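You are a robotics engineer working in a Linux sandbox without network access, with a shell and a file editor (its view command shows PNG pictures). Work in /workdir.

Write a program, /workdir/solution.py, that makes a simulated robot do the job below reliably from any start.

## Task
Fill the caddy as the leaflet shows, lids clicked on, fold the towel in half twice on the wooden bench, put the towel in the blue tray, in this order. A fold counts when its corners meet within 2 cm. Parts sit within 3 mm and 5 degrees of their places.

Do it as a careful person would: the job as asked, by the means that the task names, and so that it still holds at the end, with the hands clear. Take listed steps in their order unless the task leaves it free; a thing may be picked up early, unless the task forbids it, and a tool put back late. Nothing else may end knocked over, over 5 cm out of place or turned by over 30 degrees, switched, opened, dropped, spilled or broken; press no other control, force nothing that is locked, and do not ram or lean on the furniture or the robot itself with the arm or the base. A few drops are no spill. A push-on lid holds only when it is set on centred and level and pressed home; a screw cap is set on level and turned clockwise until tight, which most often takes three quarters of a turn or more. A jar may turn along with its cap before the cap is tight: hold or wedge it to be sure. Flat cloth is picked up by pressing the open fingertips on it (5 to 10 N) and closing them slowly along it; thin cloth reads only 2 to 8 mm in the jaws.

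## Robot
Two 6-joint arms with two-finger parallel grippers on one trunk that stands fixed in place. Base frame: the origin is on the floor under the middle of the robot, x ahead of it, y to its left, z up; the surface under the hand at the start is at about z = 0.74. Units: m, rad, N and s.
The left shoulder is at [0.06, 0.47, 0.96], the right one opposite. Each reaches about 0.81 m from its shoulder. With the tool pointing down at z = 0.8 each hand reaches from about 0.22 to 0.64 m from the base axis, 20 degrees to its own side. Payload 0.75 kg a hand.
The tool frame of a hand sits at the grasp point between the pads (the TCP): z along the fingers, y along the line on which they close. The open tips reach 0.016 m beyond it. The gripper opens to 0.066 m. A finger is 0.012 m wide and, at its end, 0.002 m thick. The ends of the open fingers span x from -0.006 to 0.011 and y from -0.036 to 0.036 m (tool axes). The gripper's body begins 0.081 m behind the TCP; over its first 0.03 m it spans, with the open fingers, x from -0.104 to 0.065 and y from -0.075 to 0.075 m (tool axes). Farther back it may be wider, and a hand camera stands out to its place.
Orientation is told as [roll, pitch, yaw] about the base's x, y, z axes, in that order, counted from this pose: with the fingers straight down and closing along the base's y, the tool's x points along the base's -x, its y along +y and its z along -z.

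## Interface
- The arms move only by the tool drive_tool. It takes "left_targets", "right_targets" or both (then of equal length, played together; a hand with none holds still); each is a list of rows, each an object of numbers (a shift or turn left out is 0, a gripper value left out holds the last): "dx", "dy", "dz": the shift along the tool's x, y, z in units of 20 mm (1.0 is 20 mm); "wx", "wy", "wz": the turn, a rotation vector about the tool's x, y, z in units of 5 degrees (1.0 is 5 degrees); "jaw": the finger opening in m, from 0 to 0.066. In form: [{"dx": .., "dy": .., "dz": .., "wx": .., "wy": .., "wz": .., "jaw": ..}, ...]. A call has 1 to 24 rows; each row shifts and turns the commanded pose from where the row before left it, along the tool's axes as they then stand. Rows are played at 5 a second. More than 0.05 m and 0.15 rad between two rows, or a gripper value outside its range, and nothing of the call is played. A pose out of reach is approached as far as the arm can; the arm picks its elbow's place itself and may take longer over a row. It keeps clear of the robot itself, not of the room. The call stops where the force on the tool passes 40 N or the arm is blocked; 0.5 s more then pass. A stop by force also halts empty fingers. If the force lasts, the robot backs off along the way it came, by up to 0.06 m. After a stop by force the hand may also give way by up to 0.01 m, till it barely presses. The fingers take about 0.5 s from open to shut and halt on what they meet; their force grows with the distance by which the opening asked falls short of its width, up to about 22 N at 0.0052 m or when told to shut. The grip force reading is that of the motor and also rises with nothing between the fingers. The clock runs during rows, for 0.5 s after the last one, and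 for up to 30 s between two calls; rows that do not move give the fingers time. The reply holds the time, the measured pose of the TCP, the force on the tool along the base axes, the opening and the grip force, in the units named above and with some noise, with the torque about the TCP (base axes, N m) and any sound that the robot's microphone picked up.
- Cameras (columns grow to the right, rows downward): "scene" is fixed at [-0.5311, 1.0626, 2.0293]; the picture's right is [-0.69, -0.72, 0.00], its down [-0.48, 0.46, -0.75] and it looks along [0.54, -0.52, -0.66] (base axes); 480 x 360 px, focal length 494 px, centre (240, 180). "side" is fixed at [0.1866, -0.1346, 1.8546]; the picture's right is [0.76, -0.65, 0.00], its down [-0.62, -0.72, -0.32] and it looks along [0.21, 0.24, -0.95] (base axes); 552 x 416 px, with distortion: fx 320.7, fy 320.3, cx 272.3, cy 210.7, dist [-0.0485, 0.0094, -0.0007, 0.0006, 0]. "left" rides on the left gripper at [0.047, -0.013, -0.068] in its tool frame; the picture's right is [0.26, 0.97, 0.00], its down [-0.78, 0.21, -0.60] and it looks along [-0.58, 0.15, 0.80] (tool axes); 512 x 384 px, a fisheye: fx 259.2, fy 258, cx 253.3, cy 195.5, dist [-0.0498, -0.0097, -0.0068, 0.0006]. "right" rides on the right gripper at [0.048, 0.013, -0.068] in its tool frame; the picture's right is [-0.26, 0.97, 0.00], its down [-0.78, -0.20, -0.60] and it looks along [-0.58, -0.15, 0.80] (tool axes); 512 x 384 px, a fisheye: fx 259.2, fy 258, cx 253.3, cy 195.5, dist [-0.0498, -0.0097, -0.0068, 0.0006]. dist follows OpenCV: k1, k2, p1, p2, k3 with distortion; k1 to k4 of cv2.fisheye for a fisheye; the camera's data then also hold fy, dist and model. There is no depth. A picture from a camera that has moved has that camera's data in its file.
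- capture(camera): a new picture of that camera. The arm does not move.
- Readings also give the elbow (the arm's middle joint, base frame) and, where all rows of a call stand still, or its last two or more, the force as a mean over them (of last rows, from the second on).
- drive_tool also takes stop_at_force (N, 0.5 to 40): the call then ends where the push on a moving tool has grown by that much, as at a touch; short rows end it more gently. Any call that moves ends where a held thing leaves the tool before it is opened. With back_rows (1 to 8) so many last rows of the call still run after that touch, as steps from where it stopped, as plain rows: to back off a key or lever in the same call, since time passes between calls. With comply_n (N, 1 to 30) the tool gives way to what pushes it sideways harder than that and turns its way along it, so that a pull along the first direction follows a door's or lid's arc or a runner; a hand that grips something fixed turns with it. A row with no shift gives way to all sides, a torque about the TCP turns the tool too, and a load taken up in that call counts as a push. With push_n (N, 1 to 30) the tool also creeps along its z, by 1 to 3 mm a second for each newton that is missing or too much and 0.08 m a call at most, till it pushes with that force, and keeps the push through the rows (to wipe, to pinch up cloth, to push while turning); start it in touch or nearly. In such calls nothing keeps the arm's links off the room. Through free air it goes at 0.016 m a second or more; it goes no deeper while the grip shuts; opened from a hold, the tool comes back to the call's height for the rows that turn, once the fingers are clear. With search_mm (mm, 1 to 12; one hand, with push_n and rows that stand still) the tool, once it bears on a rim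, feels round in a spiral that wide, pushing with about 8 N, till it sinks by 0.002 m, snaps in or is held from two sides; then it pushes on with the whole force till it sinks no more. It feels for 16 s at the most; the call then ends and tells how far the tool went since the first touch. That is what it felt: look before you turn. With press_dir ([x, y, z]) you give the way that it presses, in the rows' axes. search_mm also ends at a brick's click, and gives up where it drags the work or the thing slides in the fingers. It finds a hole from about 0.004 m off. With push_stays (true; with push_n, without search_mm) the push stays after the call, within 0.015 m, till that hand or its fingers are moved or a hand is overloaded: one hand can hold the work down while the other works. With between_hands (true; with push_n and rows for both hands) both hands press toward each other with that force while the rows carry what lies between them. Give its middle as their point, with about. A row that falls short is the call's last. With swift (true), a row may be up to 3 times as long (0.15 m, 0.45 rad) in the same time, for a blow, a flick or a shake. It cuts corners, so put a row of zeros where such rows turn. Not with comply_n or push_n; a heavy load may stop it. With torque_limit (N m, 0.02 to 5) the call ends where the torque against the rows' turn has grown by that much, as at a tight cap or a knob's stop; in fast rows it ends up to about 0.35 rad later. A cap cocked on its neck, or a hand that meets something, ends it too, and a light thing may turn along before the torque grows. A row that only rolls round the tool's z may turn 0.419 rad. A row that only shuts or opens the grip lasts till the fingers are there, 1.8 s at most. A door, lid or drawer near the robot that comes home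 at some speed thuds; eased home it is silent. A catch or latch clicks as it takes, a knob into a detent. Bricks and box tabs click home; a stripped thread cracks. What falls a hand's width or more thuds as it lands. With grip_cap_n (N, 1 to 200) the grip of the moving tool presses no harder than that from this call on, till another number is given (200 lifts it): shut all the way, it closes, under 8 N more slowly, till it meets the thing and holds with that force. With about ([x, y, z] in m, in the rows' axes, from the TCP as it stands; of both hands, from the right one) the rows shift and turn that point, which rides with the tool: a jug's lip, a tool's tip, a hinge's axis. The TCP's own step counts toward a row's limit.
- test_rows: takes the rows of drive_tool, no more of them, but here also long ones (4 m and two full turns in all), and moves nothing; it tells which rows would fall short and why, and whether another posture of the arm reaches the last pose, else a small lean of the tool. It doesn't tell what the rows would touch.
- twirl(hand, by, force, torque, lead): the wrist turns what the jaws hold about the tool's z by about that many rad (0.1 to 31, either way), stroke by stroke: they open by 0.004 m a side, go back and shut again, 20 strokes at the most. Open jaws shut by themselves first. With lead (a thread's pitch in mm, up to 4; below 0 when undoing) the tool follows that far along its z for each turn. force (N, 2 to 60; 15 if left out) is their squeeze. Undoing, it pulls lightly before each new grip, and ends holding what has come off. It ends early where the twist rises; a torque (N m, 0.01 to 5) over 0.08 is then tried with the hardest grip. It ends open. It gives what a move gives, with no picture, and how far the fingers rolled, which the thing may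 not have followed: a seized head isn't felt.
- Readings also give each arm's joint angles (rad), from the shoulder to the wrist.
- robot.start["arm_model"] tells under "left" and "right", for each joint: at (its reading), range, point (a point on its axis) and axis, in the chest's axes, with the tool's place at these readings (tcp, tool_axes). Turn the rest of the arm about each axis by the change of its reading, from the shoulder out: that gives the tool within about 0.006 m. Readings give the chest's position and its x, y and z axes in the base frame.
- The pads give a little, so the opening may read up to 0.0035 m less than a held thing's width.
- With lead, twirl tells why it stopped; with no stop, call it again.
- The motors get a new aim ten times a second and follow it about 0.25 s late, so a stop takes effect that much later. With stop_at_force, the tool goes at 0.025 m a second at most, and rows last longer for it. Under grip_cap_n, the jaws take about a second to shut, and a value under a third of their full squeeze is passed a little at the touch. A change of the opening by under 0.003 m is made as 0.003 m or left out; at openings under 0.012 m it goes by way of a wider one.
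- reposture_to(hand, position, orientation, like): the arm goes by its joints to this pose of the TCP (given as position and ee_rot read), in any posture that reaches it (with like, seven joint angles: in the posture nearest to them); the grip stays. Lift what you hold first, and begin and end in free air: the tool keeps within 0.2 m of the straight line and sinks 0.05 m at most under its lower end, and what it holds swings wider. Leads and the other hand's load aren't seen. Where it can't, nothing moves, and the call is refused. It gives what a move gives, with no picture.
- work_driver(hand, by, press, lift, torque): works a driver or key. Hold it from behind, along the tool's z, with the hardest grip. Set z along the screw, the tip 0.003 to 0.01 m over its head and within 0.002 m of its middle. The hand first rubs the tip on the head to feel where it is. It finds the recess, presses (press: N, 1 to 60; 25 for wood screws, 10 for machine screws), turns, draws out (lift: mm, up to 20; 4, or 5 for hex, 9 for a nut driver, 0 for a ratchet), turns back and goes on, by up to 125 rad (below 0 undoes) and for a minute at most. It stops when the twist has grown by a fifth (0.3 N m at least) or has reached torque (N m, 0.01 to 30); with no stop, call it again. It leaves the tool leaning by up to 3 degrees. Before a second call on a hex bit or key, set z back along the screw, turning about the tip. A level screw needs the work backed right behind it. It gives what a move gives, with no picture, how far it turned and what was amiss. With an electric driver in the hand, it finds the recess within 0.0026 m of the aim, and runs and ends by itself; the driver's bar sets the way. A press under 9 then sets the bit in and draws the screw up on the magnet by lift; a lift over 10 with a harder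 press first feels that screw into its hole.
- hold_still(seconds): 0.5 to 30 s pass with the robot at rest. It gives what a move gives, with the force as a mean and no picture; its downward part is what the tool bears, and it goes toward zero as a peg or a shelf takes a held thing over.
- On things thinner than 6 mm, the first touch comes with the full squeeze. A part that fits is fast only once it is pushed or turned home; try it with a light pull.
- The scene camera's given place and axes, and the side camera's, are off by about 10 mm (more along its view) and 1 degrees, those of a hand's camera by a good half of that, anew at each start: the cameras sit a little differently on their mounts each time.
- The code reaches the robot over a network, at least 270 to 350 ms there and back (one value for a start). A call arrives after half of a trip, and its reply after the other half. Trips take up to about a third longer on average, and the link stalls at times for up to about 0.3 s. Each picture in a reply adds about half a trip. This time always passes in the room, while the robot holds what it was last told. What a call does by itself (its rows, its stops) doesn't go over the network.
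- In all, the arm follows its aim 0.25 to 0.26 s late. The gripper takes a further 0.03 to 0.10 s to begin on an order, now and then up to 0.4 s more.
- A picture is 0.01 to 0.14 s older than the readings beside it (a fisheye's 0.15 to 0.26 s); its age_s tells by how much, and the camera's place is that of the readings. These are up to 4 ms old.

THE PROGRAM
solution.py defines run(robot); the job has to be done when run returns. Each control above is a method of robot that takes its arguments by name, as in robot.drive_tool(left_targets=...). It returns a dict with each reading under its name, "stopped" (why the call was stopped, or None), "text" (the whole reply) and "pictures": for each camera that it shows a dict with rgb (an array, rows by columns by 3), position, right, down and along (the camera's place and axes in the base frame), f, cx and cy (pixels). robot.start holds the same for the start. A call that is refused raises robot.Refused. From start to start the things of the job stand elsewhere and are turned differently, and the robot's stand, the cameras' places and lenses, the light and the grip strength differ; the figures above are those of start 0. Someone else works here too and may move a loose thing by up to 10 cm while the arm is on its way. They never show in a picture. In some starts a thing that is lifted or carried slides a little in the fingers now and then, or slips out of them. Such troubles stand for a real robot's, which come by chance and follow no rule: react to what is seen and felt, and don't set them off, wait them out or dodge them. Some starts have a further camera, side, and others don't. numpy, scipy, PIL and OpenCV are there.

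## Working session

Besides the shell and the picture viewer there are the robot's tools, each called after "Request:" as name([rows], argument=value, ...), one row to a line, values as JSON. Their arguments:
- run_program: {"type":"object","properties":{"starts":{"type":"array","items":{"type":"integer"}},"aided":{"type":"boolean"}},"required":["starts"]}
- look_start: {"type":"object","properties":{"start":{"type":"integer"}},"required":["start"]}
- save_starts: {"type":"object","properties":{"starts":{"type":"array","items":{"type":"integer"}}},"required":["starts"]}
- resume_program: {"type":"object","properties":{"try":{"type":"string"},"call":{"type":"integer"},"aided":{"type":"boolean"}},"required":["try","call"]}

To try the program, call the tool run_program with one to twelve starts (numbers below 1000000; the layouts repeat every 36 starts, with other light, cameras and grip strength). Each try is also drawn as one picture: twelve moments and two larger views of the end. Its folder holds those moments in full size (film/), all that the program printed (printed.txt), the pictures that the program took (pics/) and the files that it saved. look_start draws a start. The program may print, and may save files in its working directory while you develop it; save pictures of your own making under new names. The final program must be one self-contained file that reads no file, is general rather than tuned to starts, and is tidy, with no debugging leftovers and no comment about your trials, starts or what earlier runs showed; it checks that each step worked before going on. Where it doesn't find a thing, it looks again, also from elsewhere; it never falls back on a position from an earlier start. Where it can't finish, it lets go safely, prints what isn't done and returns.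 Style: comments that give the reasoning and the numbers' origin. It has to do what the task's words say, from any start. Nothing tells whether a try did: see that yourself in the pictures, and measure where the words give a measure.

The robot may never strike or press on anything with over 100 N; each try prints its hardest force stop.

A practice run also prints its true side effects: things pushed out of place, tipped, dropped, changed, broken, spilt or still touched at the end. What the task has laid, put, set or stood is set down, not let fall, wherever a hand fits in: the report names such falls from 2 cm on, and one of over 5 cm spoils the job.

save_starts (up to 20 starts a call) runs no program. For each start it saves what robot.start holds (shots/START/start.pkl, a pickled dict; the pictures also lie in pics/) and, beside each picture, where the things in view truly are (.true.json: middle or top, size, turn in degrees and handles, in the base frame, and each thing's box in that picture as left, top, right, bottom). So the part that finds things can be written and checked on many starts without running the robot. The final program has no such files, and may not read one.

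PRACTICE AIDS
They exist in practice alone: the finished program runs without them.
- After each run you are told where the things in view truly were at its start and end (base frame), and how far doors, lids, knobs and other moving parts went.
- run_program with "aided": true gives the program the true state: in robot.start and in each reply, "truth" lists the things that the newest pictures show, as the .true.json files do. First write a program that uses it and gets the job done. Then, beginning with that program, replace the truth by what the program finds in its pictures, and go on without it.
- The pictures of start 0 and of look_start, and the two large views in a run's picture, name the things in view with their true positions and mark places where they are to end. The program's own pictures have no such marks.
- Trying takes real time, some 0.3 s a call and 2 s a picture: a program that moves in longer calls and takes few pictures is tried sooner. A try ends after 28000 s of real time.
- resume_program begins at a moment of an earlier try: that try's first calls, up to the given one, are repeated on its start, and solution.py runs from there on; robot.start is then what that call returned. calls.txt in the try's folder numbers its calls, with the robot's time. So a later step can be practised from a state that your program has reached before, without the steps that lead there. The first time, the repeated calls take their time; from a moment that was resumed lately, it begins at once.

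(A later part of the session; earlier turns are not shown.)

```bash
cd /workdir; cat src/b_calib.py src/c_shapes.py src/d_find.py
```

```text
# ---------------------------------------------------------------- calibration on the bench's edges

# The bench top measures 0.68 by 1.30 m and stands square to the robot, its middle within 0.1 m of the place below.
BENCH_HALF = np.array([0.34, 0.65, 0])
BENCH_MIDDLE = np.array([0.56, 0.03, BENCH_Z])
OUTWARD = np.array([[-1.0, 0, 0], [0, 1, 0], [0, -1, 0]])    # its back edge lies in shadow


def bench_edges(view):
    """For each edge of the bench that the view shows: its outward way and pixels along it."""
    wood = grow(grow(view.is_wood(), -2), 2)
    inner = np.argwhere(grow(wood, -2))[::23, ::-1]
    rim = np.argwhere(wood & ~grow(wood, -1) & ~grow(view.hidden, 4))[:, ::-1]
    rim = rim[(rim > 5).all(1) & (rim < np.array(wood.shape[::-1]) - 6).all(1)]
    rim, inner = (pixels[view.camera.rays(pixels)[:, 2] < -0.3] for pixels in (rim, inner))
    rim_rays, inner_rays, places = view.camera.rays(rim), view.camera.rays(inner), view.camera.on_plane(rim)
    slack = 0.11 + 0.4 * np.linalg.norm(places - view.camera.position, axis=1) ** 2   # 6 degrees, seen aslant
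    smooth = cv2.GaussianBlur(view.rgb.astype(np.float32), (0, 0), 0.8)
    pick = np.random.default_rng(0)
    for outward in OUTWARD:
        near = np.flatnonzero(np.abs((places - BENCH_MIDDLE) @ outward - BENCH_HALF @ np.abs(outward)) < slack)
        if len(near) < 60:
            continue
        # A straight edge and the camera span a plane. Try those through pairs of rim pixels: the bench's
        # edge runs about the right way, has many rim pixels on it and next to no wood beyond it.
        normals = unit(np.cross(*rim_rays[pick.choice(near, (2, 800))]))
        normals *= np.sign(normals @ outward)[:, None]
        square = unit(normals * [1, 1, 0]) @ outward > math.cos(16 * DEG)
        on = np.abs(normals @ rim_rays[near].T) < 0.005
        score = on.sum(1) * square * ((normals @ inner_rays.T > 0.01).mean(1) < 0.01)
        if score.max() < 60:
            continue
        chosen = near[on[np.argmax(score)]]
        chosen = chosen[np.argsort(places[chosen] @ np.cross(outward, UP))]
        chosen = chosen[np.linspace(0, len(chosen) - 1, 16).astype(int)]
        # The mask ends a little early, as colours blur: go on to the steepest change.
        across = unit(view.camera.project(view.camera.position + rim_rays[chosen] + normals[np.argmax(score)] * 0.01)
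                      - rim[chosen])
        steps = np.arange(-2, 4.6, 0.25)
        profile = sample(smooth, rim[chosen, None] + across[:, None] * steps[:, None])
        change = np.linalg.norm(profile[:, 4:] - profile[:, :-4], axis=-1)
        yield outward, rim[chosen] + across * steps[2:-2][np.argmax(change, 1), None]


def calibrate(views):
    """Finds each arm's wrist error from views of the bench's edges. Returns the bench's middle."""
    arms = list(dict.fromkeys(view.arm for view in views))
    whose = [arms.index(view.arm) for view in views]
    seen = [(i, outward, ray) for i, view in enumerate(views)
            for outward, pixels in bench_edges(view) for ray in view.arm.mount.rays(pixels)]
    index, outward, rays = (np.array(column) for column in zip(*seen))
    spins = np.array([view.arm.wrist_axes(view.joints) for view in views])
    positions, readings = (np.array([view.reading[k] for view in views]) for k in (0, 1))
    mounts = np.array([view.arm.mount.position for view in views])
    size = 2 + 6 * len(arms)

    # The unknowns count in their expected sizes: the bench's place 0.1 m, wrist offsets 3 degrees,
    # the mount's turn 0.5 degrees, and a single view's own error 0.6 degrees and 2 mm.
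    def unpack(x):
        per_arm, per_view = x[2:size].reshape(-1, 6), x[size:].reshape(-1, 6)
        return (BENCH_MIDDLE + np.r_[x[:2], 0] * 0.1, per_arm[:, :3] * 3 * DEG, per_arm[:, 3:] * 0.5 * DEG,
                per_view[:, :3] * 0.6 * DEG, per_view[:, 3:] * 0.002)

    def tool_turns(wrists, strays):
        first, second, third = (turns(spins[:, k] * wrists[whose, k, None]) for k in range(3))
        return turns(strays) @ first @ second @ third @ readings

    def residuals(x):
        middle, wrists, twists, strays, shifts = unpack(x)
        axes = tool_turns(wrists, strays)
        eyes = (positions + shifts + np.einsum('nij,nj->ni', axes, mounts))[index]
        gap = ((middle - eyes) * outward).sum(1) + np.abs(outward) @ BENCH_HALF
        normals = unit(outward * (eyes[:, 2:] - BENCH_Z) + UP * gap[:, None])
        miss = np.einsum('nij,nj,ni->n', (axes @ turns(twists)[whose])[index], rays, normals) / 0.004
        return np.r_[x, miss / (1 + (miss / limit) ** 2) ** 0.45]

    x = np.zeros(size + 6 * len(views))
    for limit in (30, 6, 2):    # pixels; ever less weight for what lies far off
        x = least_squares(residuals, x, method='lm', ftol=1e-3).x
    middle, wrists, twists, strays, _ = unpack(x)
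    for arm, wrist, twist in zip(arms, wrists, twists):
        arm.wrist_error, arm.mount = wrist, arm.mount.moved(twist=twist)
        arm.wood = np.median([view.wood for view in views if view.arm is arm], 0)
        arm.goal = arm.position, arm.axes
    for view, axes in zip(views, tool_turns(wrists, strays)):
        view.place(axes)
    calibrate.debug = x[size:].reshape(-1, 6), residuals(x)[len(x):], index, outward, twists  #D
    return middle


# Where the left hand looks from (the right one mirrors it): place, yaw and lean. Between them they show
# the whole working area and two edges of the bench, with each wrist joint turned differently.
LOOKOUTS = [((0.30, 0.22, 1.06), -10, -10), ((0.32, 0.38, 1.02), -40, 0), ((0.47, 0.28, 1.03), -100, 0)]


def survey(rig, shift=(0, 0, 0)):
    """Looks over the bench with both hands and calibrates them on the way. Returns the views."""
    views = []
    for place, yaw, lean in LOOKOUTS:
        rig.play({arm: arm.path((np.add(place, shift) * [1, arm.side, 1], tool_axes(yaw * DEG * arm.side, lean * DEG)),
                                jaw=OPEN, rest=2) for arm in rig.arms})
        rig.robot.tag='cal'  #D
        views += [rig.look(arm) for arm in rig.arms]
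    rig.bench = calibrate(views)
    return views


# ---------------------------------------------------------------- the rigid things and their edges

class Solid:
    """A rigid thing: the middle of its foot, and its axes with z up through it."""

    def __init__(self, foot, axes=np.eye(3)):
        self.foot, self.axes = np.array(foot, float), axes

    def local(self, points):
        return (points - self.foot) @ self.axes

    def world(self, points):
        return np.asarray(points) @ self.axes.T + self.foot

    def at(self, foot, axes=None):
        twin = copy.copy(self)
        twin.foot, twin.axes = np.array(foot, float), either(axes, self.axes)
        return twin

    def gap(self, points):
        """About how far these points are from the surface; negative inside."""
        return self.local_gap(self.local(points))


def circle(radius, z, angles):
    """Points of a level circle, and its direction at each."""
    cos, sin, zero = np.cos(angles), np.sin(angles), np.zeros(len(angles))
    return np.c_[radius * cos, radius * sin, zero + z], np.c_[-sin, cos, zero]


def line(start, end, spacing=0.003):
    """Points along a straight edge, and its direction at each."""
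    start, end = np.array(start, float), np.array(end, float)
    count = max(1, round(np.linalg.norm(end - start) / spacing))
    return start + (end - start) * (np.arange(count)[:, None] + 0.5) / count, np.tile(unit(end - start), (count, 1))


# Outlines from the foot up: height and radius (mm), and the paint from there on. Fitted to close-up pictures.
BOTTLE = [(0, 18.5, 'body'), (1.5, 20, 'body'), (51, 20, 'white'), (73.3, 20, 'body'), (78, 20, 'body'),
          (84, 18.7, 'body'), (89.2, 15.7, 'body'), (89.3, 11.9, 'white'), (100.5, 11.9, 'white'), (100.6, 5, 'white'),
          (118, 2, 'white')]
SHAKER = [(0, 18, 'body'), (2, 20, 'body'), (28.5, 20, 'white'), (51, 20, 'body'), (55, 20, 'body'), (56, 19, 'body'),
          (56.1, 16.7, 'white'), (62.5, 16.7, 'white'), (64, 15.2, 'white')]
BOTTLE_LID = [(0, 15.05, 'body'), (33.2, 15.05, 'body'), (33.7, 14.55, 'body')]
SHAKER_LID = [(0, 20.3, 'body'), (12.9, 20.3, 'body'), (14.4, 18.8, 'body')]


class Part(Solid):
    """A bottle, shaker or lid: a turned shape."""

    def __init__(self, name, outline, colour):
        super().__init__([0, 0, BENCH_Z])
        self.name, self.colour = name, colour
        self.levels, self.radii = np.array([row[:2] for row in outline], float).T / 1000
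        self.paints = [colour if row[2] == 'body' else row[2] for row in outline]
        self.height, self.radius = self.levels[-1], self.radii.max()
        self.slopes = np.diff(self.radii) / np.diff(self.levels)

    def local_gap(self, points):
        radius, z = np.hypot(points[..., 0], points[..., 1])[..., None], points[..., 2:]
        within = np.clip(z, self.levels[:-1], self.levels[1:])
        out = radius - self.radii[:-1] - self.slopes * (within - self.levels[:-1])
        return np.where(within == z, out / np.hypot(1, self.slopes), np.hypot(np.maximum(out, 0), z - within)).min(-1)

    def edges(self, eye):
        """The outline as seen from the eye, and the borders between paints (all in the part's axes)."""
        distance, bearing = math.hypot(*eye[:2]), angle_of(eye)
        # A stretch faces the eye at those angles from the eye's bearing whose cosine is over this limit.
        limits = (self.radii[:-1] + self.slopes * (eye[2] - self.levels[:-1])) / distance
        found = []
        for k in np.flatnonzero((np.abs(limits) < 1) & (np.diff(self.levels) > 0.002)):
            for angle in bearing + np.array([-1, 1]) * math.acos(limits[k]):
                found.append(line(*(along(angle) * self.radii[i] + UP * self.levels[i] for i in (k, k + 1))))
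        limits = np.r_[np.sign(eye[2]) * 2, limits, np.sign(self.height - eye[2]) * 2]    # with the foot and the top
        for k, (z, radius) in enumerate(zip(self.levels, self.radii)):
            angles = np.linspace(-math.pi, math.pi, max(4, round(radius * 2100)), endpoint=False)
            below, above = np.cos(angles) > limits[k], np.cos(angles) > limits[k + 1]
            shown = (below != above) | (below & (k > 0 and self.paints[k] != self.paints[k - 1]))
            found.append(circle(radius, z, bearing + angles[shown]))
        return found

    def hull(self):
        """Points all over its outside."""
        levels = np.unique(np.r_[self.levels, np.arange(0, self.height, 0.015)])
        return np.vstack([circle(np.interp(z, self.levels, self.radii), z, np.arange(16) * 22.5 * DEG)[0] for z in levels])

    def marks(self):
        """Points that show a paint (weight above 0) or must not, with the x axis towards the eye."""
        near, sides = np.array([-38, 0, 38]) * DEG, np.array([-90, 90]) * DEG
        inside, outside = [], [(circle(self.radius + 0.006, 0, np.zeros(1))[0], self.colour)]
        for k in np.flatnonzero((np.diff(self.levels) > 0.009) & (self.radii[1:] > 0.01)):
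            for z in np.linspace(self.levels[k], self.levels[k + 1], 5)[[1, 3]]:
                inside.append((circle(self.radii[k], z, near)[0], self.paints[k]))
                outside.append((circle(self.radii[k] + 0.006, z, sides)[0], self.paints[k]))
        if self.radii[-1] > 0.01:
            inside.append((circle(self.radii[-1] * 0.7, self.height, np.arange(6) * 60 * DEG)[0], self.paints[-1]))
            outside.append((circle(self.radius + 0.006, self.height, np.array([130, 180, 230]) * DEG)[0], self.paints[-1]))
        return [(points, paint, weight * len(points) / sum(len(mark[0]) for mark in marks))
                for marks, weight in ((inside, 1.0), (outside, -0.5)) for points, paint in marks]


class Caddy(Solid):
    """A block with four holes. Its x axis points away from the side that has the label."""
    HALF, TOP, FLOOR, PITCH, HOLE = 0.066, 0.030, 0.008, 0.031, 0.021
    HOLES = np.array([[1, 1, 0], [1, -1, 0], [-1, 1, 0], [-1, -1, 0]]) * PITCH + UP * FLOOR
    LABEL = np.array([-HALF, 0.043, 0.0255])    # its upper left corner; it is 17 mm high
    name = 'caddy'

    def local_gap(self, points):
        x, y, z = np.abs(points[..., 0]), np.abs(points[..., 1]), points[..., 2]
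        block = np.maximum(np.maximum(x, y) - self.HALF, z - self.TOP)
        return np.maximum(block, np.minimum(self.HOLE - np.hypot(x - self.PITCH, y - self.PITCH), z - self.FLOOR))

    def edges(self, eye):
        found = []
        for quarter in range(4):
            way, other = along(quarter * 90 * DEG), along((quarter + 1) * 90 * DEG)
            middle = way * self.HALF + UP * self.TOP
            facing = unit(eye - middle) @ way
            if facing < 0 or quarter != 2:
                found.append(line(middle - other * 0.054, middle + other * 0.054, 0.004))     # the corners are rounded
            elif facing > 0.2:      # the label's upper border outshines the edge above it
                found.append(line(self.LABEL, self.LABEL * [1, -1, 1], 0.004))
            points, ways = circle(self.HOLE, self.TOP, np.arange(0, 360, 10) * DEG)
            found.append((points + (way + other) * self.PITCH, ways))
        return found

    def hull(self):
        return np.mgrid[-self.HALF:self.HALF:12j, -self.HALF:self.HALF:12j, self.TOP:1].reshape(3, -1).T

    def marks(self):
        def square(half, z):
            return np.array([about_z(quarter * 90 * DEG) @ [half, y, z] for quarter in range(4) for y in (-0.04, 0, 0.04)])
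        holes = np.vstack([circle(0.015, self.TOP - self.FLOOR, np.arange(5) * 72 * DEG)[0] + hole for hole in self.HOLES])
        top = np.vstack([square(0.059, self.TOP), square(0.0, self.TOP)])
        return [(top, 'caddy', 0.7), (top, 'hollow', -0.25), (holes, 'hollow', 0.3), (square(0.075, self.TOP), 'caddy', -0.25)]


class Leaflet(Solid):
    """A sheet that stands like a tent, its ridge along y."""
    DEPTH, HALF, HEIGHT = 0.0965, 0.21, 0.265
    name = 'leaflet'

    def local_gap(self, points):
        slope = unit(np.array([self.HEIGHT, self.DEPTH]))
        roof = (np.abs(points[..., 0]) - self.DEPTH) * slope[0] + points[..., 2] * slope[1]
        return np.maximum(np.maximum(roof, points[..., 2] - self.HEIGHT), np.abs(points[..., 1]) - self.HALF)

    def front(self, y, share):
        return [self.DEPTH * (share - 1), y, self.HEIGHT * share]

    def edges(self, eye):
        corners = [self.front(side * self.HALF, share) for side, share in ((1, 1), (1, 0), (-1, 0), (-1, 1))]
        return [line(a, b, 0.01) for a, b in zip(corners, corners[1:])]

    def hull(self):
        front = np.array([self.front(y, share) for y in np.linspace(-1, 1, 15) * self.HALF for share in np.linspace(0, 1, 24)])
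        return np.vstack([front, front * [-1, 1, 1]])

    def marks(self):
        ends, across = (-self.HALF, self.HALF), np.linspace(-0.19, 0.19, 9)
        paper = ([self.front(y * 0.96, share) for y in ends for share in (0.05, 0.15, 0.3, 0.5, 0.7, 0.9)]
                 + [self.front(y, share) for y in across for share in (0.04, 0.5)])
        bench = [[x, y * 1.07, 0] for y in ends for x in np.linspace(-0.1, 0, 5)] + [[-0.108, y, 0] for y in across]
        return [(np.array(paper), 'white', 0.5), (np.array(paper), 'wood', -0.5), (np.array(bench), 'wood', 0.5)]


def unblocked(points, eye, solids, margin):
    """Which of the points the eye sees past these solids, each taken as so much larger."""
    reach = np.geomspace(0.002, 0.25, 40)[:, None]
    rays = points[:, None] + unit(eye - points)[:, None] * reach
    clear = np.ones(len(points), bool)
    for solid in solids:
        clear &= solid.gap(rays).min(1) > margin
    return clear


def shown_edges(view, solid, others):
    """The solid's edge points that the view shows, as pixels, their normals and the points themselves."""
    camera = view.camera
    points, ways = (np.vstack(column) for column in zip(*solid.edges(solid.local(camera.position))))
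    points, ways = solid.world(points), ways @ solid.axes.T
    pixels = camera.project(points)
    shown = sample(view.clear, pixels, cv2.BORDER_CONSTANT) > 0.99
    shown[shown] = (unblocked(points[shown], camera.position, [solid], -0.0002)
                    & unblocked(points[shown], camera.position, others, 0.0015))
    normals = unit(camera.project(points + ways * 1e-4) - pixels)[:, ::-1] * [1, -1]
    return pixels[shown], normals[shown], points[shown]


def fit(view, solid, others, shift, twist, axes=np.eye(3), pivot=None):
    """The solid moved so that its edges lie on those of the picture, and the share of them that then do.

    shift and twist tell how far off its place (m) and turn (rad) may be, along and about the given axes.
    """
    spread = np.r_[shift, twist]
    pivot = solid.foot if pivot is None else pivot

    def moved(x):
        rotation = turn(axes @ (x[3:] * spread[3:]))
        return solid.at(pivot + axes @ (x[:3] * spread[:3]) + rotation @ (solid.foot - pivot), rotation @ solid.axes)

    def linearised(x):
        pixels, normals, points = shown_edges(view, moved(x), others)
        steps = np.concatenate([np.tile(axes.T[:, None], (1, len(points), 1)), np.cross(axes.T[:, None], points - pivot)])
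        return pixels, normals, (view.camera.project(points + steps * 1e-4) - pixels) * (spread / 1e-4)[:, None, None]

    pixels, normals, slopes = linearised(np.zeros(6))
    if len(pixels) < 20:
        return solid, 0.0
    # First many random poses, to find the one that has the most contrast across its edges.
    x = np.zeros(6)
    for scale in (1.0, 0.3):
        tries = x + np.random.default_rng(0).normal(size=(1500, 6)) * scale
        tensor = sample(view.contrast, pixels + np.einsum('tk,kni->tni', tries, slopes))
        across = np.einsum('tnk,nk->tn', tensor, normals[:, [0, 0, 1]] * normals[:, [0, 1, 1]] * [1, 2, 1])
        x = tries[np.argmax(np.sqrt(np.maximum(across, 0)).mean(1) * (1 - 0.004 * (tries ** 2).sum(1)))]
    # Then each point goes to the steepest change of colour near it.
    for span in (3.0, 2.0, 1.5, 1.5):
        pixels, normals, slopes = linearised(x)
        if len(pixels) < 20:
            return solid, 0.0
        steps = np.arange(-span - 1.25, span + 1.26, 0.25)
        profile = sample(view.smooth, pixels[:, None] + normals[:, None] * steps[:, None])
        change = np.linalg.norm(profile[:, 8:] - profile[:, :-8], axis=-1)
        peak = np.argmax(change[:, 1:-1], 1) + 1
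        before, top, after = (change[np.arange(len(peak)), peak + k] for k in (-1, 0, 1))
        misses = steps[4:-4][peak] + 0.125 * np.clip((after - before) / (2 * top - before - after + 1e-6), -1, 1)
        sure = (top >= before) & (top >= after) & (top > 5)
        matrix, step = np.einsum('kni,ni->nk', slopes, normals), np.zeros(6)
        for _ in range(4):      # neighbouring points err alike, so all together count as 40
            weights = sure * np.minimum(top / 20, 1) / (1 + ((misses - matrix @ step) / (span / 3)) ** 2)
            weights = weights * min(1, 40 / len(pixels)) / 0.4 ** 2
            step = np.linalg.solve(matrix.T * weights @ matrix + np.eye(6), matrix.T * weights @ misses - x)
        x = x + step
    fit.debug = pixels, normals, misses - matrix @ step, sure, x  #D
    return moved(x), np.mean(sure & (np.abs(misses - matrix @ step) < 0.8))


# ---------------------------------------------------------------- finding the rigid things

def likeness(view, solid, feet, bearings):
    """How well the view's paints match the solid, standing at each of these places: 1.5 at best, 0 if unseen."""
    cos, sin = np.cos(bearings)[:, None], np.sin(bearings)[:, None]
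    total = 0.0
    for points, paint, weight in solid.marks():
        x, y, z = points.T
        places = feet[:, None] + np.dstack([x * cos - y * sin, x * sin + y * cos, z + 0 * cos])
        total = total + weight * view.at(places, view.paints[paint]).mean(1)
    return total


def places_round(middle, slack, step):
    xs, ys = (np.arange(-round(side / step), round(side / step) + 1) * step for side in np.broadcast_to(slack, 2))
    return np.array([[x, y, 0] for x in xs for y in ys]) + middle


def settle_on_edges(views, scores, solid, others, slack, swing=0.0):
    """Fits the solid in the two views that match it best. Returns it upright on the bench, or None."""
    fits = [fit(views[i], solid, others, (slack, slack, 0.002), (0.01, 0.01, swing + 1e-4))
            for i in np.argsort(scores)[::-1][:2] if scores[i] > 0.45]
    fits = [found for found, share in fits if share > 0.55]
    settle_on_edges.debug = np.round(scores, 1), len(fits)  #D
    if not fits:
        return None
    return solid.at(at_height(np.mean([found.foot for found in fits], 0), BENCH_Z), about_z(angle_of(fits[0].axes[:, 0])))


def find_block(views, guess, others, slack, swing, contents=None):
    """The caddy or the leaflet, up to so far from the guess and turned by up to so much; or None.

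    contents tells what stands in a caddy at a given place.
    """
    for step, twist in ((0.012, 7 * DEG), (0.003, 2 * DEG)):
        feet = places_round(guess.foot, slack, step)
        bearings = angle_of(guess.axes[:, 0]) + np.arange(-round(swing / twist), round(swing / twist) + 1) * twist
        feet, bearings = np.repeat(feet, len(bearings), 0), np.tile(bearings, len(feet))
        scores = np.array([likeness(view, guess, feet, bearings) for view in views])
        best = np.argmax(np.maximum(scores, -0.2).sum(0))
        guess, slack, swing = guess.at(feet[best], about_z(bearings[best])), step, twist
    return settle_on_edges(views, scores[:, best], guess, others + (contents(guess) if contents else []), 0.004, 2 * DEG)


def find_part(views, part, others, middle, slack):
    """The part, standing on the bench up to so far from the middle and clear of the other things; or None."""
    feet = places_round(at_height(middle, BENCH_Z), slack, 0.004)
    for other in others:
        feet = feet[other.gap(feet + UP * 0.004) > part.radius - 0.008]
    # Only places where some view shows the body's paint are worth the full test.
    low = feet + UP * min(part.height * 0.7, 0.02)
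    feet = feet[np.any([view.at(low + unit((view.camera.position - low) * [1, 1, 0]) * part.radius * 0.8,
                                view.paints[part.colour]) > 0 for view in views], 0)]
    if not len(feet):
        return None
    scores = []
    for view in views:
        eye = view.camera.position
        score = likeness(view, part, feet, np.arctan2(eye[1] - feet[:, 1], eye[0] - feet[:, 0]))
        scores.append(score * unblocked(feet + UP * part.height / 2, eye, others, 0.0))
    scores = np.array(scores)
    # A view from afar is blurred and its aim less sure, so it counts less.
    nearness = np.array([np.minimum(1, 0.35 / np.linalg.norm(feet - view.camera.position, axis=1)) ** 2 for view in views])
    total = (np.where(scores > 0, scores ** 2, scores) * nearness).sum(0)
    for _ in range(3):
        best = np.argmax(total)
        found = settle_on_edges(views, scores[:, best], part.at(feet[best]), others, 0.003)
        if found and scores[:, best].max() > 0.7:
            return found
        total[np.linalg.norm(feet - feet[best], axis=1) < 0.025] = -np.inf
    return None
```

```bash
cd /workdir; cat src/e_clothsee.py src/f_cloth.py src/g_towel.py
```

```text
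# ---------------------------------------------------------------- seeing the towel and the tray

TOWEL = np.array([0.32, 0.46])      # spread out, along x and y
TRAY = np.array([0.286, 0.216])     # outside of its rim
TRAY_RIM, TRAY_FLOOR = 0.77, 0.745


class Patch:
    """A level rectangle: its middle, the bearing of its first side, and its size."""

    def __init__(self, middle, bearing, size):
        self.middle, self.bearing, self.size = middle, bearing, np.array(size)
        self.ways = np.array([along(bearing), along(bearing + 90 * DEG)])

    def grid(self, step):
        first, second = (np.arange(-round(side / step / 2), round(side / step / 2) + 1) * step for side in self.size)
        return self.middle + first[:, None, None] * self.ways[0] + second[:, None] * self.ways[1]


def tray_evidence(view):
    """1 where the view shows the tray's blue, -1 elsewhere."""
    return np.where((view.tint[..., 0] < -0.36) & (view.tint[..., 1] > 0.6), 1.0, -1.0)


def cloth_evidence(view):
    """1 where the view shows cloth, whose white and red are both bluer than wood; -1 on wood or the tray."""
    red, blue, light = np.moveaxis(view.tint, -1, 0)
    evidence = np.where(light > -1.1, np.clip((blue - 0.17) / 0.1, -1, 1), 0)
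    return np.where(tray_evidence(view) > 0, -1, evidence)


def find_patch(views, evidence, guess, slack, swing):
    """The rectangle near the guess that is best filled with the evidence and best framed by its lack."""
    step, frame = 0.003, 5
    images = [evidence(view) for view in views]
    inner = tuple(np.round(guess.size[::-1] / step).astype(int) // 2 * 2 + 1)
    outer = tuple(side + 2 * frame for side in inner)
    best = None
    for bearing in guess.bearing + np.arange(-swing, swing + 1e-6, 1.5 * DEG):
        points = Patch(guess.middle, bearing, guess.size + 2 * (slack + frame * step)).grid(step)
        votes = np.clip(sum(view.at(points, image) for view, image in zip(views, images)), -1, 1)
        inside, whole = (cv2.boxFilter(votes, -1, box, normalize=False, borderType=cv2.BORDER_CONSTANT)
                         for box in (inner, outer))
        filled = inside / np.prod(inner)
        score = filled - 0.5 * (whole - inside) / (np.prod(outer) - np.prod(inner))
        cell = np.unravel_index(np.argmax(score), score.shape)
        if best is None or score[cell] > best[0]:
            best = score[cell], filled[cell], Patch(points[cell], bearing, guess.size)
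    return best[2] if best[1] > 0.45 else None


def cloth_end(view, point, way, expected, slack=0.035):
    """How far the cloth reaches from the point along that way; None unless its edge shows against the ground."""
    reach = np.arange(expected - slack, expected + slack, 0.001)
    points = point + reach[:, None, None] * way + np.linspace(-0.012, 0.012, 9)[:, None] * np.cross(UP, way)
    profile = view.at(points, cloth_evidence(view)).mean(1)
    drop = np.convolve(profile, np.repeat([-1, 1], 8) / 16, 'valid')     # over 8 mm on either side
    if drop.max() < 0.6:
        return None
    return reach[np.argmax(drop) + 8] - 0.0005


def halfway(view, point, way, length):
    """The point moved along that way to halfway between the cloth's two edges; None if neither shows."""
    ahead, behind = (cloth_end(view, point, sign * way, length / 2) for sign in (1, -1))
    shifts = [sign * (end - length / 2) for sign, end in ((1, ahead), (-1, behind)) if end is not None]
    return point + way * np.mean(shifts) if shifts else None


def same_spot(far_view, point, near_view):
    """Where the near view shows the bit of cloth that the far view shows at this point, by its checks.

    The checks repeat every 40 mm, so the search stays within 16 mm.
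    """
    span, size = 16, 0.11
    pattern = []
    for view, side in ((far_view, size), (near_view, size + span / 500)):
        points = Patch(point, 0.0, (side, side)).grid(0.001)
        cloth = view.at(points, cloth_evidence(view)) > 0.5
        if cloth.mean() < 0.15:
            return None
        red = np.minimum(view.at(points, view.tint[..., 0]), 0.35)
        pattern.append(np.where(cloth, red - red[cloth].mean(), 0).astype(np.float32))
    match = cv2.matchTemplate(pattern[1], pattern[0], cv2.TM_CCORR_NORMED)
    cell = np.array(np.unravel_index(np.argmax(match), match.shape))
    same_spot.debug = match.max(), cell - span  #D
    if match.max() < 0.25 or np.abs(cell - span).max() == span:
        return None
    return point + np.r_[cell - span, 0] / 1000


def cloth_corner(view, corner, first, second, slack=0.035):
    """The cloth's corner near this one, from its two edges, whose outward ways are given; None if one is hidden."""
    for _ in range(2):
        for way, other in ((first, second), (second, first)):
            end = cloth_end(view, corner - other * 0.035, way, 0.0, slack)
            if end is None:
                return None
            corner = corner + way * end
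    return corner


# ---------------------------------------------------------------- handling cloth

PINCH = 0.040       # opening for a pinch from above: the pleat is then deep enough to hold
EDGE_PINCH = 0.055  # opening for a pinch at an edge; with less, the corners flop over when it is laid down
CLOTH_PUSH = 9.0    # newtons on the fingertips
AHEAD = np.array([1.0, 0.0, 0.0])


def tips_at(point, axes):
    """The pose that has the fingertips at this point."""
    return point - axes[:, 2] * TIP, axes


def holding(arm, tips, axes):
    """The pose that has the fingertips at this point, leaned as little as the arm's reach allows."""
    return tips_at(tips, arm.leaned(tips + UP * TIP, axes))


def holds_cloth(*arms):
    return all(arm.opening > 0.0008 for arm in arms)    # a layer reads 1 mm


def release_cloth(rig, arms):
    """Opens a little, so that the fingers don't spread the cloth, and draws them out along their length."""
    rig.grip(arms, [0.024] * 3)
    rig.play({arm: arm.path((arm.goal[0] - arm.goal[1][:, 2] * 0.06, None), step=0.012, rest=0) for arm in arms})


def pinch(rig, places, width, slide=None, push=CLOTH_PUSH):
    """Presses the open fingertips on the cloth and shuts them slowly. places: arm -> (tips' point, axes).

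    With slide, the hand moves that way as it shuts, so that one finger stays put and the other sweeps to it.
    True if every hand has cloth after a short lift; else they let go.
    """
    arms = list(places)

    def above(arm, height):
        point, axes = places[arm]
        return tips_at(at_height(point, BENCH_Z + height), axes)

    for height, step in ((0.02, 0.015), (0.016, 0.01)):
        rig.play({arm: arm.path(above(arm, height), step=step, jaw=width) for arm in arms})
    rig.play({arm: arm.path(above(arm, 0), step=0.005, rest=0) + [(*above(arm, 0), width, push / 2)] * 2
              for arm in arms}, free=False)
    # The cloth's thickness and the height's error are now in the reading: push on from there.
    poses = {arm: (at_height(arm.goal[0], arm.position[2]), arm.goal[1]) for arm in arms}
    for arm in arms: show(rig,arm,'touch')  #D
    rig.play({arm: [(*poses[arm], width, push)] for arm in arms}, free=False)

    def row(arm, jaw, force):
        return poses[arm][0] + (0 if slide is None else slide * (width - jaw) / 2), poses[arm][1], jaw, force

    jaws = [*np.arange(width - 0.0035, 0, -0.0035), 0, 0, 0]    # smaller steps than 3 mm are left out
    for _ in range(3):      # cloth that shifts between the pads can stop the call
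        if rig.play({arm: [row(arm, jaw, push) for jaw in jaws] for arm in arms}, free=False):
            break
        jaws = [jaw for jaw in jaws if jaw < max(arm.opening for arm in arms)] + [0]
    for arm in arms: show(rig,arm,'shut')  #D
    rig.play({arm: [row(arm, 0, push / 2)] + arm.path((row(arm, 0, 0)[0] + UP * 0.02, None), step=0.007)
              for arm in arms})
    if holds_cloth(*arms):
        return True
    rig.play({arm: arm.path(above(arm, 0.008), step=0.01) for arm in arms})
    release_cloth(rig, arms)
    return False


def pinch_edge(rig, arm, point, outward, tilt, gap):
    """Takes all layers at the edge near this point: one fingertip starts on the bench and sweeps them to the other.

    The tilt makes up for the layers under the inner fingertip. Returns where the edge lay,
    or None if it wasn't there or wasn't caught.
    """
    width, ahead = EDGE_PINCH, np.cross(outward, UP)
    ahead *= np.sign(ahead[0])
    axes = turn(np.cross(UP, outward) * tilt) @ tool_axes(angle_of(ahead))
    axes = arm.leaned(at_height(point - outward * width, BENCH_Z + TIP), axes, ahead)
    rig.move(arm, tips_at(at_height(point + outward * (gap - width / 2), BENCH_Z + 0.05), axes), jaw=width, rest=2)
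    rig.robot.tag='hover'  #D
    end = cloth_end(rig.look(arm), at_height(point, BENCH_Z + 0.002), outward, 0.0)
    print('edge',end)  #D
    if end is None:
        return None
    point = point + outward * end
    return point if pinch(rig, {arm: (point + outward * (gap - width / 2), axes)}, width, -outward, 8.0) else None


def lay_down(rig, ends, way, hanging, lean):
    """Lays hanging cloth flat, so that it trails along that way. ends: arm -> (where the tips end, upright axes).

    The hem first meets the ground at a shallow angle, so that every layer trails the same way;
    then the hands sink no faster than they draw, which keeps the cloth from piling up.
    """
    def pose(arm, back, height, share=0.0):
        end, axes = ends[arm]
        return holding(arm, at_height(end + way * back, BENCH_Z + height), turn(np.cross(way, UP) * lean * share) @ axes)

    rig.play({arm: arm.path(pose(arm, hanging + 0.06, hanging + 0.03), step=0.015, rest=6) for arm in ends})
    paths = {}
    for arm in ends:
        stops = [arm.goal, pose(arm, hanging - 0.03, hanging - 0.025), pose(arm, 0.05, 0.045, 0.4), pose(arm, 0, 0.012, 1)]
        paths[arm] = [row for a, b, count in zip(stops, stops[1:], (8, 11, 5)) for row in between(a, b, count, 0.0)]
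    rig.play(paths)
    snap(rig,'laid',*ends)  #D
    release_cloth(rig, list(ends))


# ---------------------------------------------------------------- folding the towel

STRIP = np.array([0.16, 0.46])      # the towel after the first fold
PACKET = np.array([0.16, 0.225])    # and after the second, which takes up some length
TRIES = 3


def find_towel_and_tray(rig):
    """The spread towel lies in the middle of the bench and the tray on its right, give or take 0.15 m."""
    for shift in ((0, 0, 0), (0.03, 0.06, 0.05), (0, -0.05, 0.08)):
        views = survey(rig, shift)
        towel = find_patch(views, cloth_evidence, Patch(rig.bench + [-0.08, 0, 0.002], 0, TOWEL), 0.14, 15 * DEG)
        tray = find_patch(views[1::2], tray_evidence,
                          Patch(at_height(rig.bench - [0.14, 0.365, 0], TRAY_RIM), 0, TRAY), 0.16, 30 * DEG)
        if towel and tray:
            return towel, tray
    raise Trouble(f"the {'tray' if towel else 'towel'} is nowhere to be seen")


def find_near(rig, what, arms, evidence, guess, slack, swing):
    """Finds a patch from where the hands are, or else from higher up. Returns it and the views."""
    for rise in (0.0, 0.07, 0.07):
        if rise:
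            rig.play({arm: arm.path(holding(arm, arm.goal[0] + UP * rise, arm.goal[1]), rest=2) for arm in arms})
        views = {arm: rig.look(arm) for arm in arms}
        patch = find_patch(list(views.values()), evidence, guess, slack, swing)
        if patch:
            return patch, views
        slack, swing = slack + 0.06, swing + 9 * DEG
    raise Trouble(f'the {what} is nowhere to be seen')


def hem_axes(arm, bearing):
    """The fingers close along the towel's short side; the left hand leans away from the caddy beside it."""
    return tool_axes(bearing - arm.side * 90 * DEG, 15 * DEG if arm.side > 0 else 0.0, bearing + 90 * DEG)


def pinch_midline(rig, towel):
    """Takes the towel halfway along both short sides. Returns the two points, or None."""
    ahead, across = towel.ways
    points = {arm: towel.middle + across * arm.side * (TOWEL[1] / 2 - 0.032) for arm in rig.arms}
    axes = {arm: hem_axes(arm, towel.bearing) for arm in rig.arms}
    # From high up a hand sees both long edges; from low down it sees to the millimetre where it is on the checks.
    rig.play({arm: arm.path(holding(arm, at_height(points[arm], 0.97), tool_axes(towel.bearing - arm.side * 90 * DEG)),
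                            rest=2) for arm in rig.arms})
    rig.robot.tag='high'  #D
    high = {arm: rig.look(arm) for arm in rig.arms}
    middles = {arm: halfway(high[arm], points[arm], ahead, TOWEL[0]) for arm in rig.arms}
    if all(middle is None for middle in middles.values()):
        return None
    points = {arm: either(middles[arm], points[arm]) for arm in rig.arms}
    rig.play({arm: arm.path(holding(arm, at_height(points[arm], 0.815), axes[arm]), jaw=PINCH, rest=2)
              for arm in rig.arms})
    rig.robot.tag='low'  #D
    points = {arm: either(same_spot(high[arm], points[arm], rig.look(arm)), points[arm]) for arm in rig.arms}
    return points if pinch(rig, {arm: (points[arm], axes[arm]) for arm in rig.arms}, PINCH) else None


def first_fold(rig):
    """Lifts the towel by its midline, so that the halves hang together, and lays it down with the fold nearest."""
    for _ in range(TRIES):
        towel, tray = find_towel_and_tray(rig)
        log_towel(rig,'start')  #D
        points = pinch_midline(rig, towel)
        if points:
            rig.play({arm: arm.path(holding(arm, at_height(points[arm], 0.905), hem_axes(arm, towel.bearing)),
                                    step=0.015, rest=0) for arm in rig.arms})
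            break
        rig.play({arm: arm.path(holding(arm, at_height(arm.goal[0], 0.97), arm.goal[1])) for arm in rig.arms})
    else:
        raise Trouble('the towel cannot be picked up')
    half = np.linalg.norm(points[rig.left] - points[rig.right]) / 2 - 0.002
    # The strip ends level with the tray and clear of it, and no nearer than the hands can lean.
    fold = np.array([max(0.31, tray.middle[0] - 0.09),
                     max((points[rig.left] + points[rig.right])[1] / 2, tray.middle[1] + (TRAY[1] + TOWEL[1]) / 2 + 0.03),
                     BENCH_Z])
    lay_down(rig, {arm: (fold + [0, arm.side * half, 0], hem_axes(arm, 0.0)) for arm in rig.arms}, AHEAD, 0.14, 25 * DEG)
    rig.play({arm: arm.path(holding(arm, fold + [0.02, arm.side * 0.17, 0.19], TOOL_DOWN), jaw=OPEN, rest=2)
              for arm in rig.arms})
    log_towel(rig,'fold 1')  #D
    return Patch(fold + [0.055, 0, 0.002], 0, STRIP), tray


def second_fold(rig, strip, tray):
    """The right hand takes the strip's right end and lays it on the left one, corner on corner."""
    left, right = rig.arms
    inset, gap = 0.080, 0.004   # taken midway between hem and fold; nearer the hem, the end comes to lie askew
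    for _ in range(TRIES):
        rig.robot.tag='strip'  #D
        strip, views = find_near(rig, 'folded towel', rig.arms, cloth_evidence, strip, 0.05, 9 * DEG)
        ahead, across = strip.ways
        corners = {arm: strip.middle + ahead * STRIP[0] / 2 + across * arm.side * STRIP[1] / 2 for arm in rig.arms}
        corners = {arm: either(cloth_corner(views[arm], corner, ahead, across * arm.side), corner)
                   for arm, corner in corners.items()}
        across = unit(corners[left] - corners[right])
        ahead = np.cross(across, UP)
        rig.move(left, (np.array([corners[left][0] - 0.12, 0.22, 0.95]), tool_axes(-30 * DEG)))
        edge = pinch_edge(rig, right, corners[right] - ahead * inset, -across, 1.5 * DEG, gap)
        print('two jaw',right.opening)  #D
        if edge is not None:
            break
        rig.move(right, holding(right, at_height(strip.middle - across * 0.17 - ahead * 0.035, 0.93), TOOL_DOWN), jaw=OPEN)
    else:
        raise Trouble("the towel's end cannot be picked up")
    axes = tool_axes(angle_of(ahead))

    def tips(point, z):
        return holding(right, at_height(point, z), axes)

    # The right hand doesn't reach the left end, so it first draws the strip along to beside the tray.
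    held = edge + across * (EDGE_PINCH - gap)
    drawn = max(0.0, corners[left][1] - (tray.middle[1] + TRAY[1] / 2 + PACKET[1] + 0.04))
    snap(rig,'held',right)  #D
    rig.move(right, (at_height(held - across * 0.04, 0.80), axes), (at_height(held - across * (drawn - 0.12), 0.985), axes),
             step=0.012, rest=2)
    snap(rig,'up')  #D
    if not holds_cloth(right):
        raise Trouble('the towel slipped out of the fingers')
    corner = corners[left] - across * drawn
    rig.move(left, holding(left, at_height(corner - ahead * 0.10 + across * 0.05, 0.90), tool_axes(-30 * DEG)), rest=2)
    rig.robot.tag='static'  #D
    corner = either(cloth_corner(rig.look(left), corner, ahead, across, 0.06), corner)
    rig.move(left, (np.array([0.33, 0.30, 0.98]), tool_axes(-30 * DEG)))
    offset = ahead * (inset - 0.004) + across * (EDGE_PINCH - 0.005)    # from the fingertips to the held corner
    rig.move(right, tips(corner - offset - across * 0.20, 0.95), tips(corner - offset - across * 0.12, 0.90),
             step=0.012, rest=2)
    # The right hand's own view has the same error as its reach.
    corner = either(cloth_corner(rig.look(right), corner, ahead, across, 0.02), corner)
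    end = corner - offset
    rig.move(right, tips(end - across * 0.04, 0.82), tips(end, 0.758), step=0.012, rest=2)
    snap(rig,'laid',right)  #D
    rig.grip([right], [0.01, 0.02, 0.03, 0.03])
    rig.move(right, tips(end + across * 0.01, 0.754), tips(end + across * 0.06, 0.754), step=0.01, rest=0)   # smooths it
    packet = Patch(corner - across * PACKET[1] / 2 - ahead * PACKET[0] / 2, angle_of(ahead), PACKET)
    rig.move(right, (right.goal[0] + UP * 0.06, None), tips(packet.middle - ahead * 0.04, 0.93), jaw=0.03, rest=0)
    rig.move(right, right.goal, jaw=OPEN, rest=2)
    snap(rig,'fold 2')  #D
    return packet


def put_in_tray(rig, packet, tray):
    """Draws the towel over the tray's rim by its last fold. Hanging free, its layers would fan out."""
    right, gap = rig.right, 0.006
    for _ in range(TRIES):
        rig.robot.tag='packet'  #D
        packet, views = find_near(rig, 'folded towel', [right], cloth_evidence, packet, 0.07, 12 * DEG)
        ahead, across = packet.ways
        length = either(cloth_end(views[right], packet.middle, across, PACKET[1] / 2), PACKET[1] / 2)
        rig.move(right, holding(right, at_height(tray.middle + [-0.06, 0.06, 0], 0.95), TOOL_DOWN), rest=2)
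        rig.robot.tag='tray'  #D
        tray, _ = find_near(rig, 'tray', [right], tray_evidence, tray, 0.11, 12 * DEG)
        edge = pinch_edge(rig, right, packet.middle - across * PACKET[1] / 2, -across, 3 * DEG, gap)
        if edge is not None:
            break
        rig.move(right, holding(right, at_height(packet.middle - ahead * 0.04, 0.93), TOOL_DOWN), jaw=OPEN, rest=2)
    else:
        raise Trouble('the folded towel cannot be picked up')
    held = edge + across * (EDGE_PINCH - gap)
    trailing = (packet.middle - held) @ across + length
    print('four jaw',right.opening,'trail',trailing); snap(rig,'held',right)  #D
    line = tray.middle + tray.ways[0] * np.clip((held - tray.middle) @ tray.ways[0], -0.03, 0.03)

    def tips(point, z, bearing=tray.bearing):
        return holding(right, at_height(point, z), tool_axes(bearing))

    # The open end has to drop in clear of the left wall, which is 0.103 m from the middle.
    end = 0.103 - 0.014 - trailing
    rig.move(right, tips(held - across * 0.015, 0.79, packet.bearing), tips(held - across * 0.06, 0.84, packet.bearing),
             tips(line + tray.ways[1] * 0.02, 0.84), tips(line + tray.ways[1] * end, TRAY_FLOOR + 0.033), step=0.012)
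    snap(rig,'across',right)  #D
    rig.move(right, tips(line + tray.ways[1] * max(end + 0.005, -0.08), TRAY_FLOOR + 0.016), step=0.008)
    release_cloth(rig, [right])
    rig.move(right, (at_height(tray.middle - AHEAD * 0.09, 0.93), TOOL_DOWN), jaw=OPEN, rest=2)
    snap(rig,'in tray',right)  #D
```

```bash
cd /workdir; cat dev/x.py dev/sol_parts.py dev/sol_towel.py dev/q15.py dev/sheet.py; cat dev/q11.py; ls runs | tail -20
```

```text
# experiment harness: final modules plus logging
import sys,os,glob,pickle; sys.path[:0]=['/workdir/dev']
import numpy as np
np.set_printoptions(precision=4, suppress=True, linewidth=200)
for f in sorted(glob.glob('/workdir/src/[a-z]_*.py')): exec(compile(open(f).read(),f,'exec'),globals())
def startno(): return int(os.getcwd().split('start')[-1].split('_')[0])
class Spy:
    def __init__(s,robot):
        s.r=robot; s.start=robot.start; s.Refused=robot.Refused; s.log=[]; s.pics=[]; s.last=robot.start; s.tag=''; s.truth=robot.start.get('truth')
        sys.stdout=open('out.txt','w',buffering=1)
    def __getattr__(s,name):
        def f(**kw):
            r=getattr(s.r,name)(**kw); s.log.append(dict(name=name,kw=kw,reply={k:v for k,v in r.items() if k!='pictures'})); s.truth=r.get('truth')
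            if 'left_position' in r: s.last=r
            if name=='capture':
                p=dict(r['pictures'][kw['camera']]); p.update(cam=kw['camera'],tag=s.tag,truth=r.get('truth'),reading={k:v for k,v in s.last.items() if k not in('pictures','truth','text')},call=len(s.log)); s.pics.append(p)
            if r.get('stopped'): print(f'[{len(s.log)}] STOPPED',r['stopped'])
            for l in r['text'].split('\n'):
                if 'heard' in l or 'short' in l: print(f'[{len(s.log)}]',l[:200])
            return r
        return f
    def save(s): pickle.dump(dict(start=s.start,log=s.log,pics=s.pics),open('log.pkl','wb'))
    def thing(s,name): return [t for t in s.truth or [] if t['name']==name]
def show(rig,arm,tag=''):
    print(f"[{len(rig.robot.log)}] t={rig.robot.last['t']} {tag} {arm.name[0]} p={arm.position} e={((arm.position-arm.goal[0])*1000).round(1)} eR={np.degrees(turn_of(arm.axes@arm.goal[1].T)).round(1)} F={arm.force} jaw={arm.opening}")
def log_towel(rig,tag,cam='scene'):
    sp=rig.robot; sp.tag=tag; sp.capture(camera=cam); t=sp.thing('towel')
    if not t: print(tag,'towel not seen'); return
    t=t[0]; C=np.array(t['own_corners']); d=lambda i,j:int(1000*np.linalg.norm(C[i]-C[j]))
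    print(f'[{len(sp.log)}]',tag,'corners',(C*1000).round().astype(int).tolist(),'top',t['top_z'],'open',t['lies_open'],'d01',d(0,1),'d23',d(2,3),'d03',d(0,3),'d12',d(1,2),{k:v for k,v in t.items() if k not in('name','centre','corners','own_corners','top_z','lies_open','box')} or ''); return C
def snap(rig,tag,*arms):
    C=log_towel(rig,tag)
    for a in arms: rig.look(a)
    return C
def tell(rig,tag,s,q,T=None):
    T=[t for t in (T or rig.robot.truth or []) if s.name in t['name'] and 'centre' in t]; txt=''
    if T:
        h=getattr(s,'height',0.03 if s.name=='caddy' else 0.265); c=s.world(UP*h/2); t=min(T,key=lambda t:np.linalg.norm(t['centre']-c))
        txt=f"err {((c-t['centre'])*1000).round(1)} true {t['centre']} tilt {t.get('tilt')}"+''.join(f' {k}={v}' for k,v in t.items() if k not in('name','centre','size','yaw','tilt','foot_top_z','box'))
    print(f'[{len(rig.robot.log)}] {tag} {s.name} q={q:.2f} tilt={np.degrees(s.axes[:2,2]).round(1)}',txt)
exec(open('/workdir/dev/x.py').read())
def run(robot):
    sp=Spy(robot); rig=Rig(sp); L,R=rig.arms
    try:
        fill_caddy(rig)
        if startno()==0:
            rig.move(L,(at_height(L.goal[0],1.0),None))
            for yaw in (0,90):
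                rig.play({L:L.path((np.array([0.42,0.10,0.86]),tool_axes(yaw*DEG)),jaw=0.04,rest=2),R:R.path((np.array([0.42,-0.12,0.90]),tool_axes(90*DEG,45*DEG)),jaw=OPEN,rest=2)} if yaw else {L:L.path((np.array([0.42,0.10,1.0]),TOOL_DOWN),(np.array([0.42,0.10,0.86]),TOOL_DOWN),jaw=0.04,rest=2),R:R.path((np.array([0.42,-0.2,1.0]),tool_axes(90*DEG,20*DEG)),(np.array([0.42,-0.12,0.90]),tool_axes(90*DEG,45*DEG)),jaw=OPEN,rest=2)})
                sp.tag='hand'; rig.look(R)
    finally: sp.save()
exec(open('/workdir/dev/x.py').read())
def run(robot):
    sp=Spy(robot); rig=Rig(sp)
    try:
        strip,tray=first_fold(rig); packet=second_fold(rig,strip,tray); put_in_tray(rig,packet,tray)
    finally: sp.save()
import pickle,glob,sys,numpy as np,re
np.set_printoptions(precision=3,suppress=True)
for d in sorted(glob.glob('/workdir/runs/'+sys.argv[1]+'*/log.pkl')):
    try: L=pickle.load(open(d,'rb'))
    except Exception: continue
    if not isinstance(L,dict) or not L['start'].get('truth'): continue
    last={}; hand=np.array(L['start']['left_position']); t=0; out=[]; trace=[]
    for n,c in enumerate([dict(name='capture',reply=L['start'])]+L['log']):
        r=c['reply']
        if 'left_position' in r: hand=np.array(r['left_position']); t=r['t']; trace.append((n,t,hand,r['left_opening']))
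        if c['name']!='capture' or not r.get('truth'): continue
        for x in r['truth']:
            if 'centre' not in x or 'towel' in x['name']: continue
            p=np.array(x['centre']); K=last.setdefault(x['name'],[]); m=2 if 'lid' in x['name'] else 1
            j=min(range(len(K)),key=lambda j:np.linalg.norm(K[j][0]-p)) if K else None
            if j is None or (len(K)<m and np.linalg.norm(K[j][0]-p)>0.02): K.append((p,n,t)); continue
            q,n0,t0=K[j]
            if np.linalg.norm(q-p)>0.02 and abs(q[2]-p[2])<0.003 and p[2]<0.9 and (p[2]<0.80 or 'leaf' in x['name']) and np.linalg.norm(q-p)<0.13 and min([np.linalg.norm(h-q) for k,_,h,_ in trace if k>=n0]+[1])>0.03:
                ds=[round(float(np.linalg.norm(h-q)),2) for k,_,h,_ in trace if k>=n0-1]
                out.append(f"{x['name']} {q[:2]}->{p[:2]} d={np.linalg.norm(q-p):.3f} calls {n0}-{n} t {t0}-{t} hand dist {ds[:12]}")
            K[j]=(p,n,t)
    for o in out: print(d.split('/')[-2],o)
import sys,pickle,cv2,numpy as np
def load(run):
    import glob
    d=sorted(glob.glob(f'/workdir/runs/{run}*'))[0] if not run.startswith('/') else run
    return pickle.load(open(d+'/log.pkl','rb'))
def sheet(ims,cols=4,scale=1.0,labels=None,out='/workdir/view/s.png'):
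    H=max(i.shape[0] for i in ims); W=max(i.shape[1] for i in ims); L=[]
    for k,im in enumerate(ims):
        c=np.zeros((H,W,3),np.uint8); c[:im.shape[0],:im.shape[1]]=im
        c=cv2.resize(c,None,fx=scale,fy=scale,interpolation=cv2.INTER_CUBIC if scale>1 else cv2.INTER_AREA)
        if labels: cv2.putText(c,str(labels[k]),(4,18),0,0.6,(0,255,0),2)
        L.append(c)
    while len(L)%cols: L.append(L[0]*0)
    cv2.imwrite(out,np.vstack([np.hstack(L[i:i+cols]) for i in range(0,len(L),cols)])[:,:,::-1])
if __name__=='__main__':
    L=load(sys.argv[1]); idx=eval(sys.argv[2]) if len(sys.argv)>2 else range(len(L['pics']))
    idx=[i for i in idx if i<len(L['pics'])]
    sheet([L['pics'][i]['rgb'] for i in idx],int(sys.argv[3]) if len(sys.argv)>3 else 4,float(sys.argv[4]) if len(sys.argv)>4 else 1,[f"{i} {L['pics'][i]['tag']}" for i in idx])
from pp import *
def views(run):
    L=load(run); arms=arms_of(L); P=L['pics']
    V=[]
    for p in P:
        if p['cam'] not in arms: V.append(None); continue
        a=arms[p['cam']]; a.read(p['reading']); a.read_camera(p); v=View(a,p); v.truth=p.get('truth'); v.tag=p['tag']; v.call=p['call']; V.append(v)
        if len(V)==6: calibrate(V)
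    return V
if __name__=='__main__':
  ims=[]
  for run,i,name in (('023_start0',10,'syrup bottle'),('023_start2',10,'syrup bottle'),('023_start1',24,'oil bottle')):
    v=views(run)[i]; S=solids(v.truth); part=[s for s in S if s.name==name][0]; others=[s for s in S if s is not part]
    feet=places_round(part.foot,0.016,0.004); eye=v.camera.position
    sc=likeness(v,part,feet,np.arctan2(eye[1]-feet[:,1],eye[0]-feet[:,0])); b=np.argmax(sc); print(sc.max(),feet[b]-part.foot)
    for points,paint,w in part.marks():
        pts=feet[b]+points@about_z(angle_of(eye-feet[b])).T
        print(paint,round(w,2),v.at(pts,v.paints[paint]).round(1),v.at(pts,v.tint).mean(0).round(2))
    f,q=fit(v,part.at(feet[b]),others,(0.003,0.003,0.002),(0.01,0.01,1e-4)); print(q,f.foot-part.foot)
    ims.append(overlay(v,[fit.debug[:4]],box=450))
  sheet(ims,3)
022_start61
022_start64
023_start0
023_start1
023_start2
023_start3
024_start1
024_start2
025_start0
025_start1
025_start2
025_start3
026_start2
027_start0
027_start1
027_start2
028_start0
028_start1
029_start3
029_start4
```

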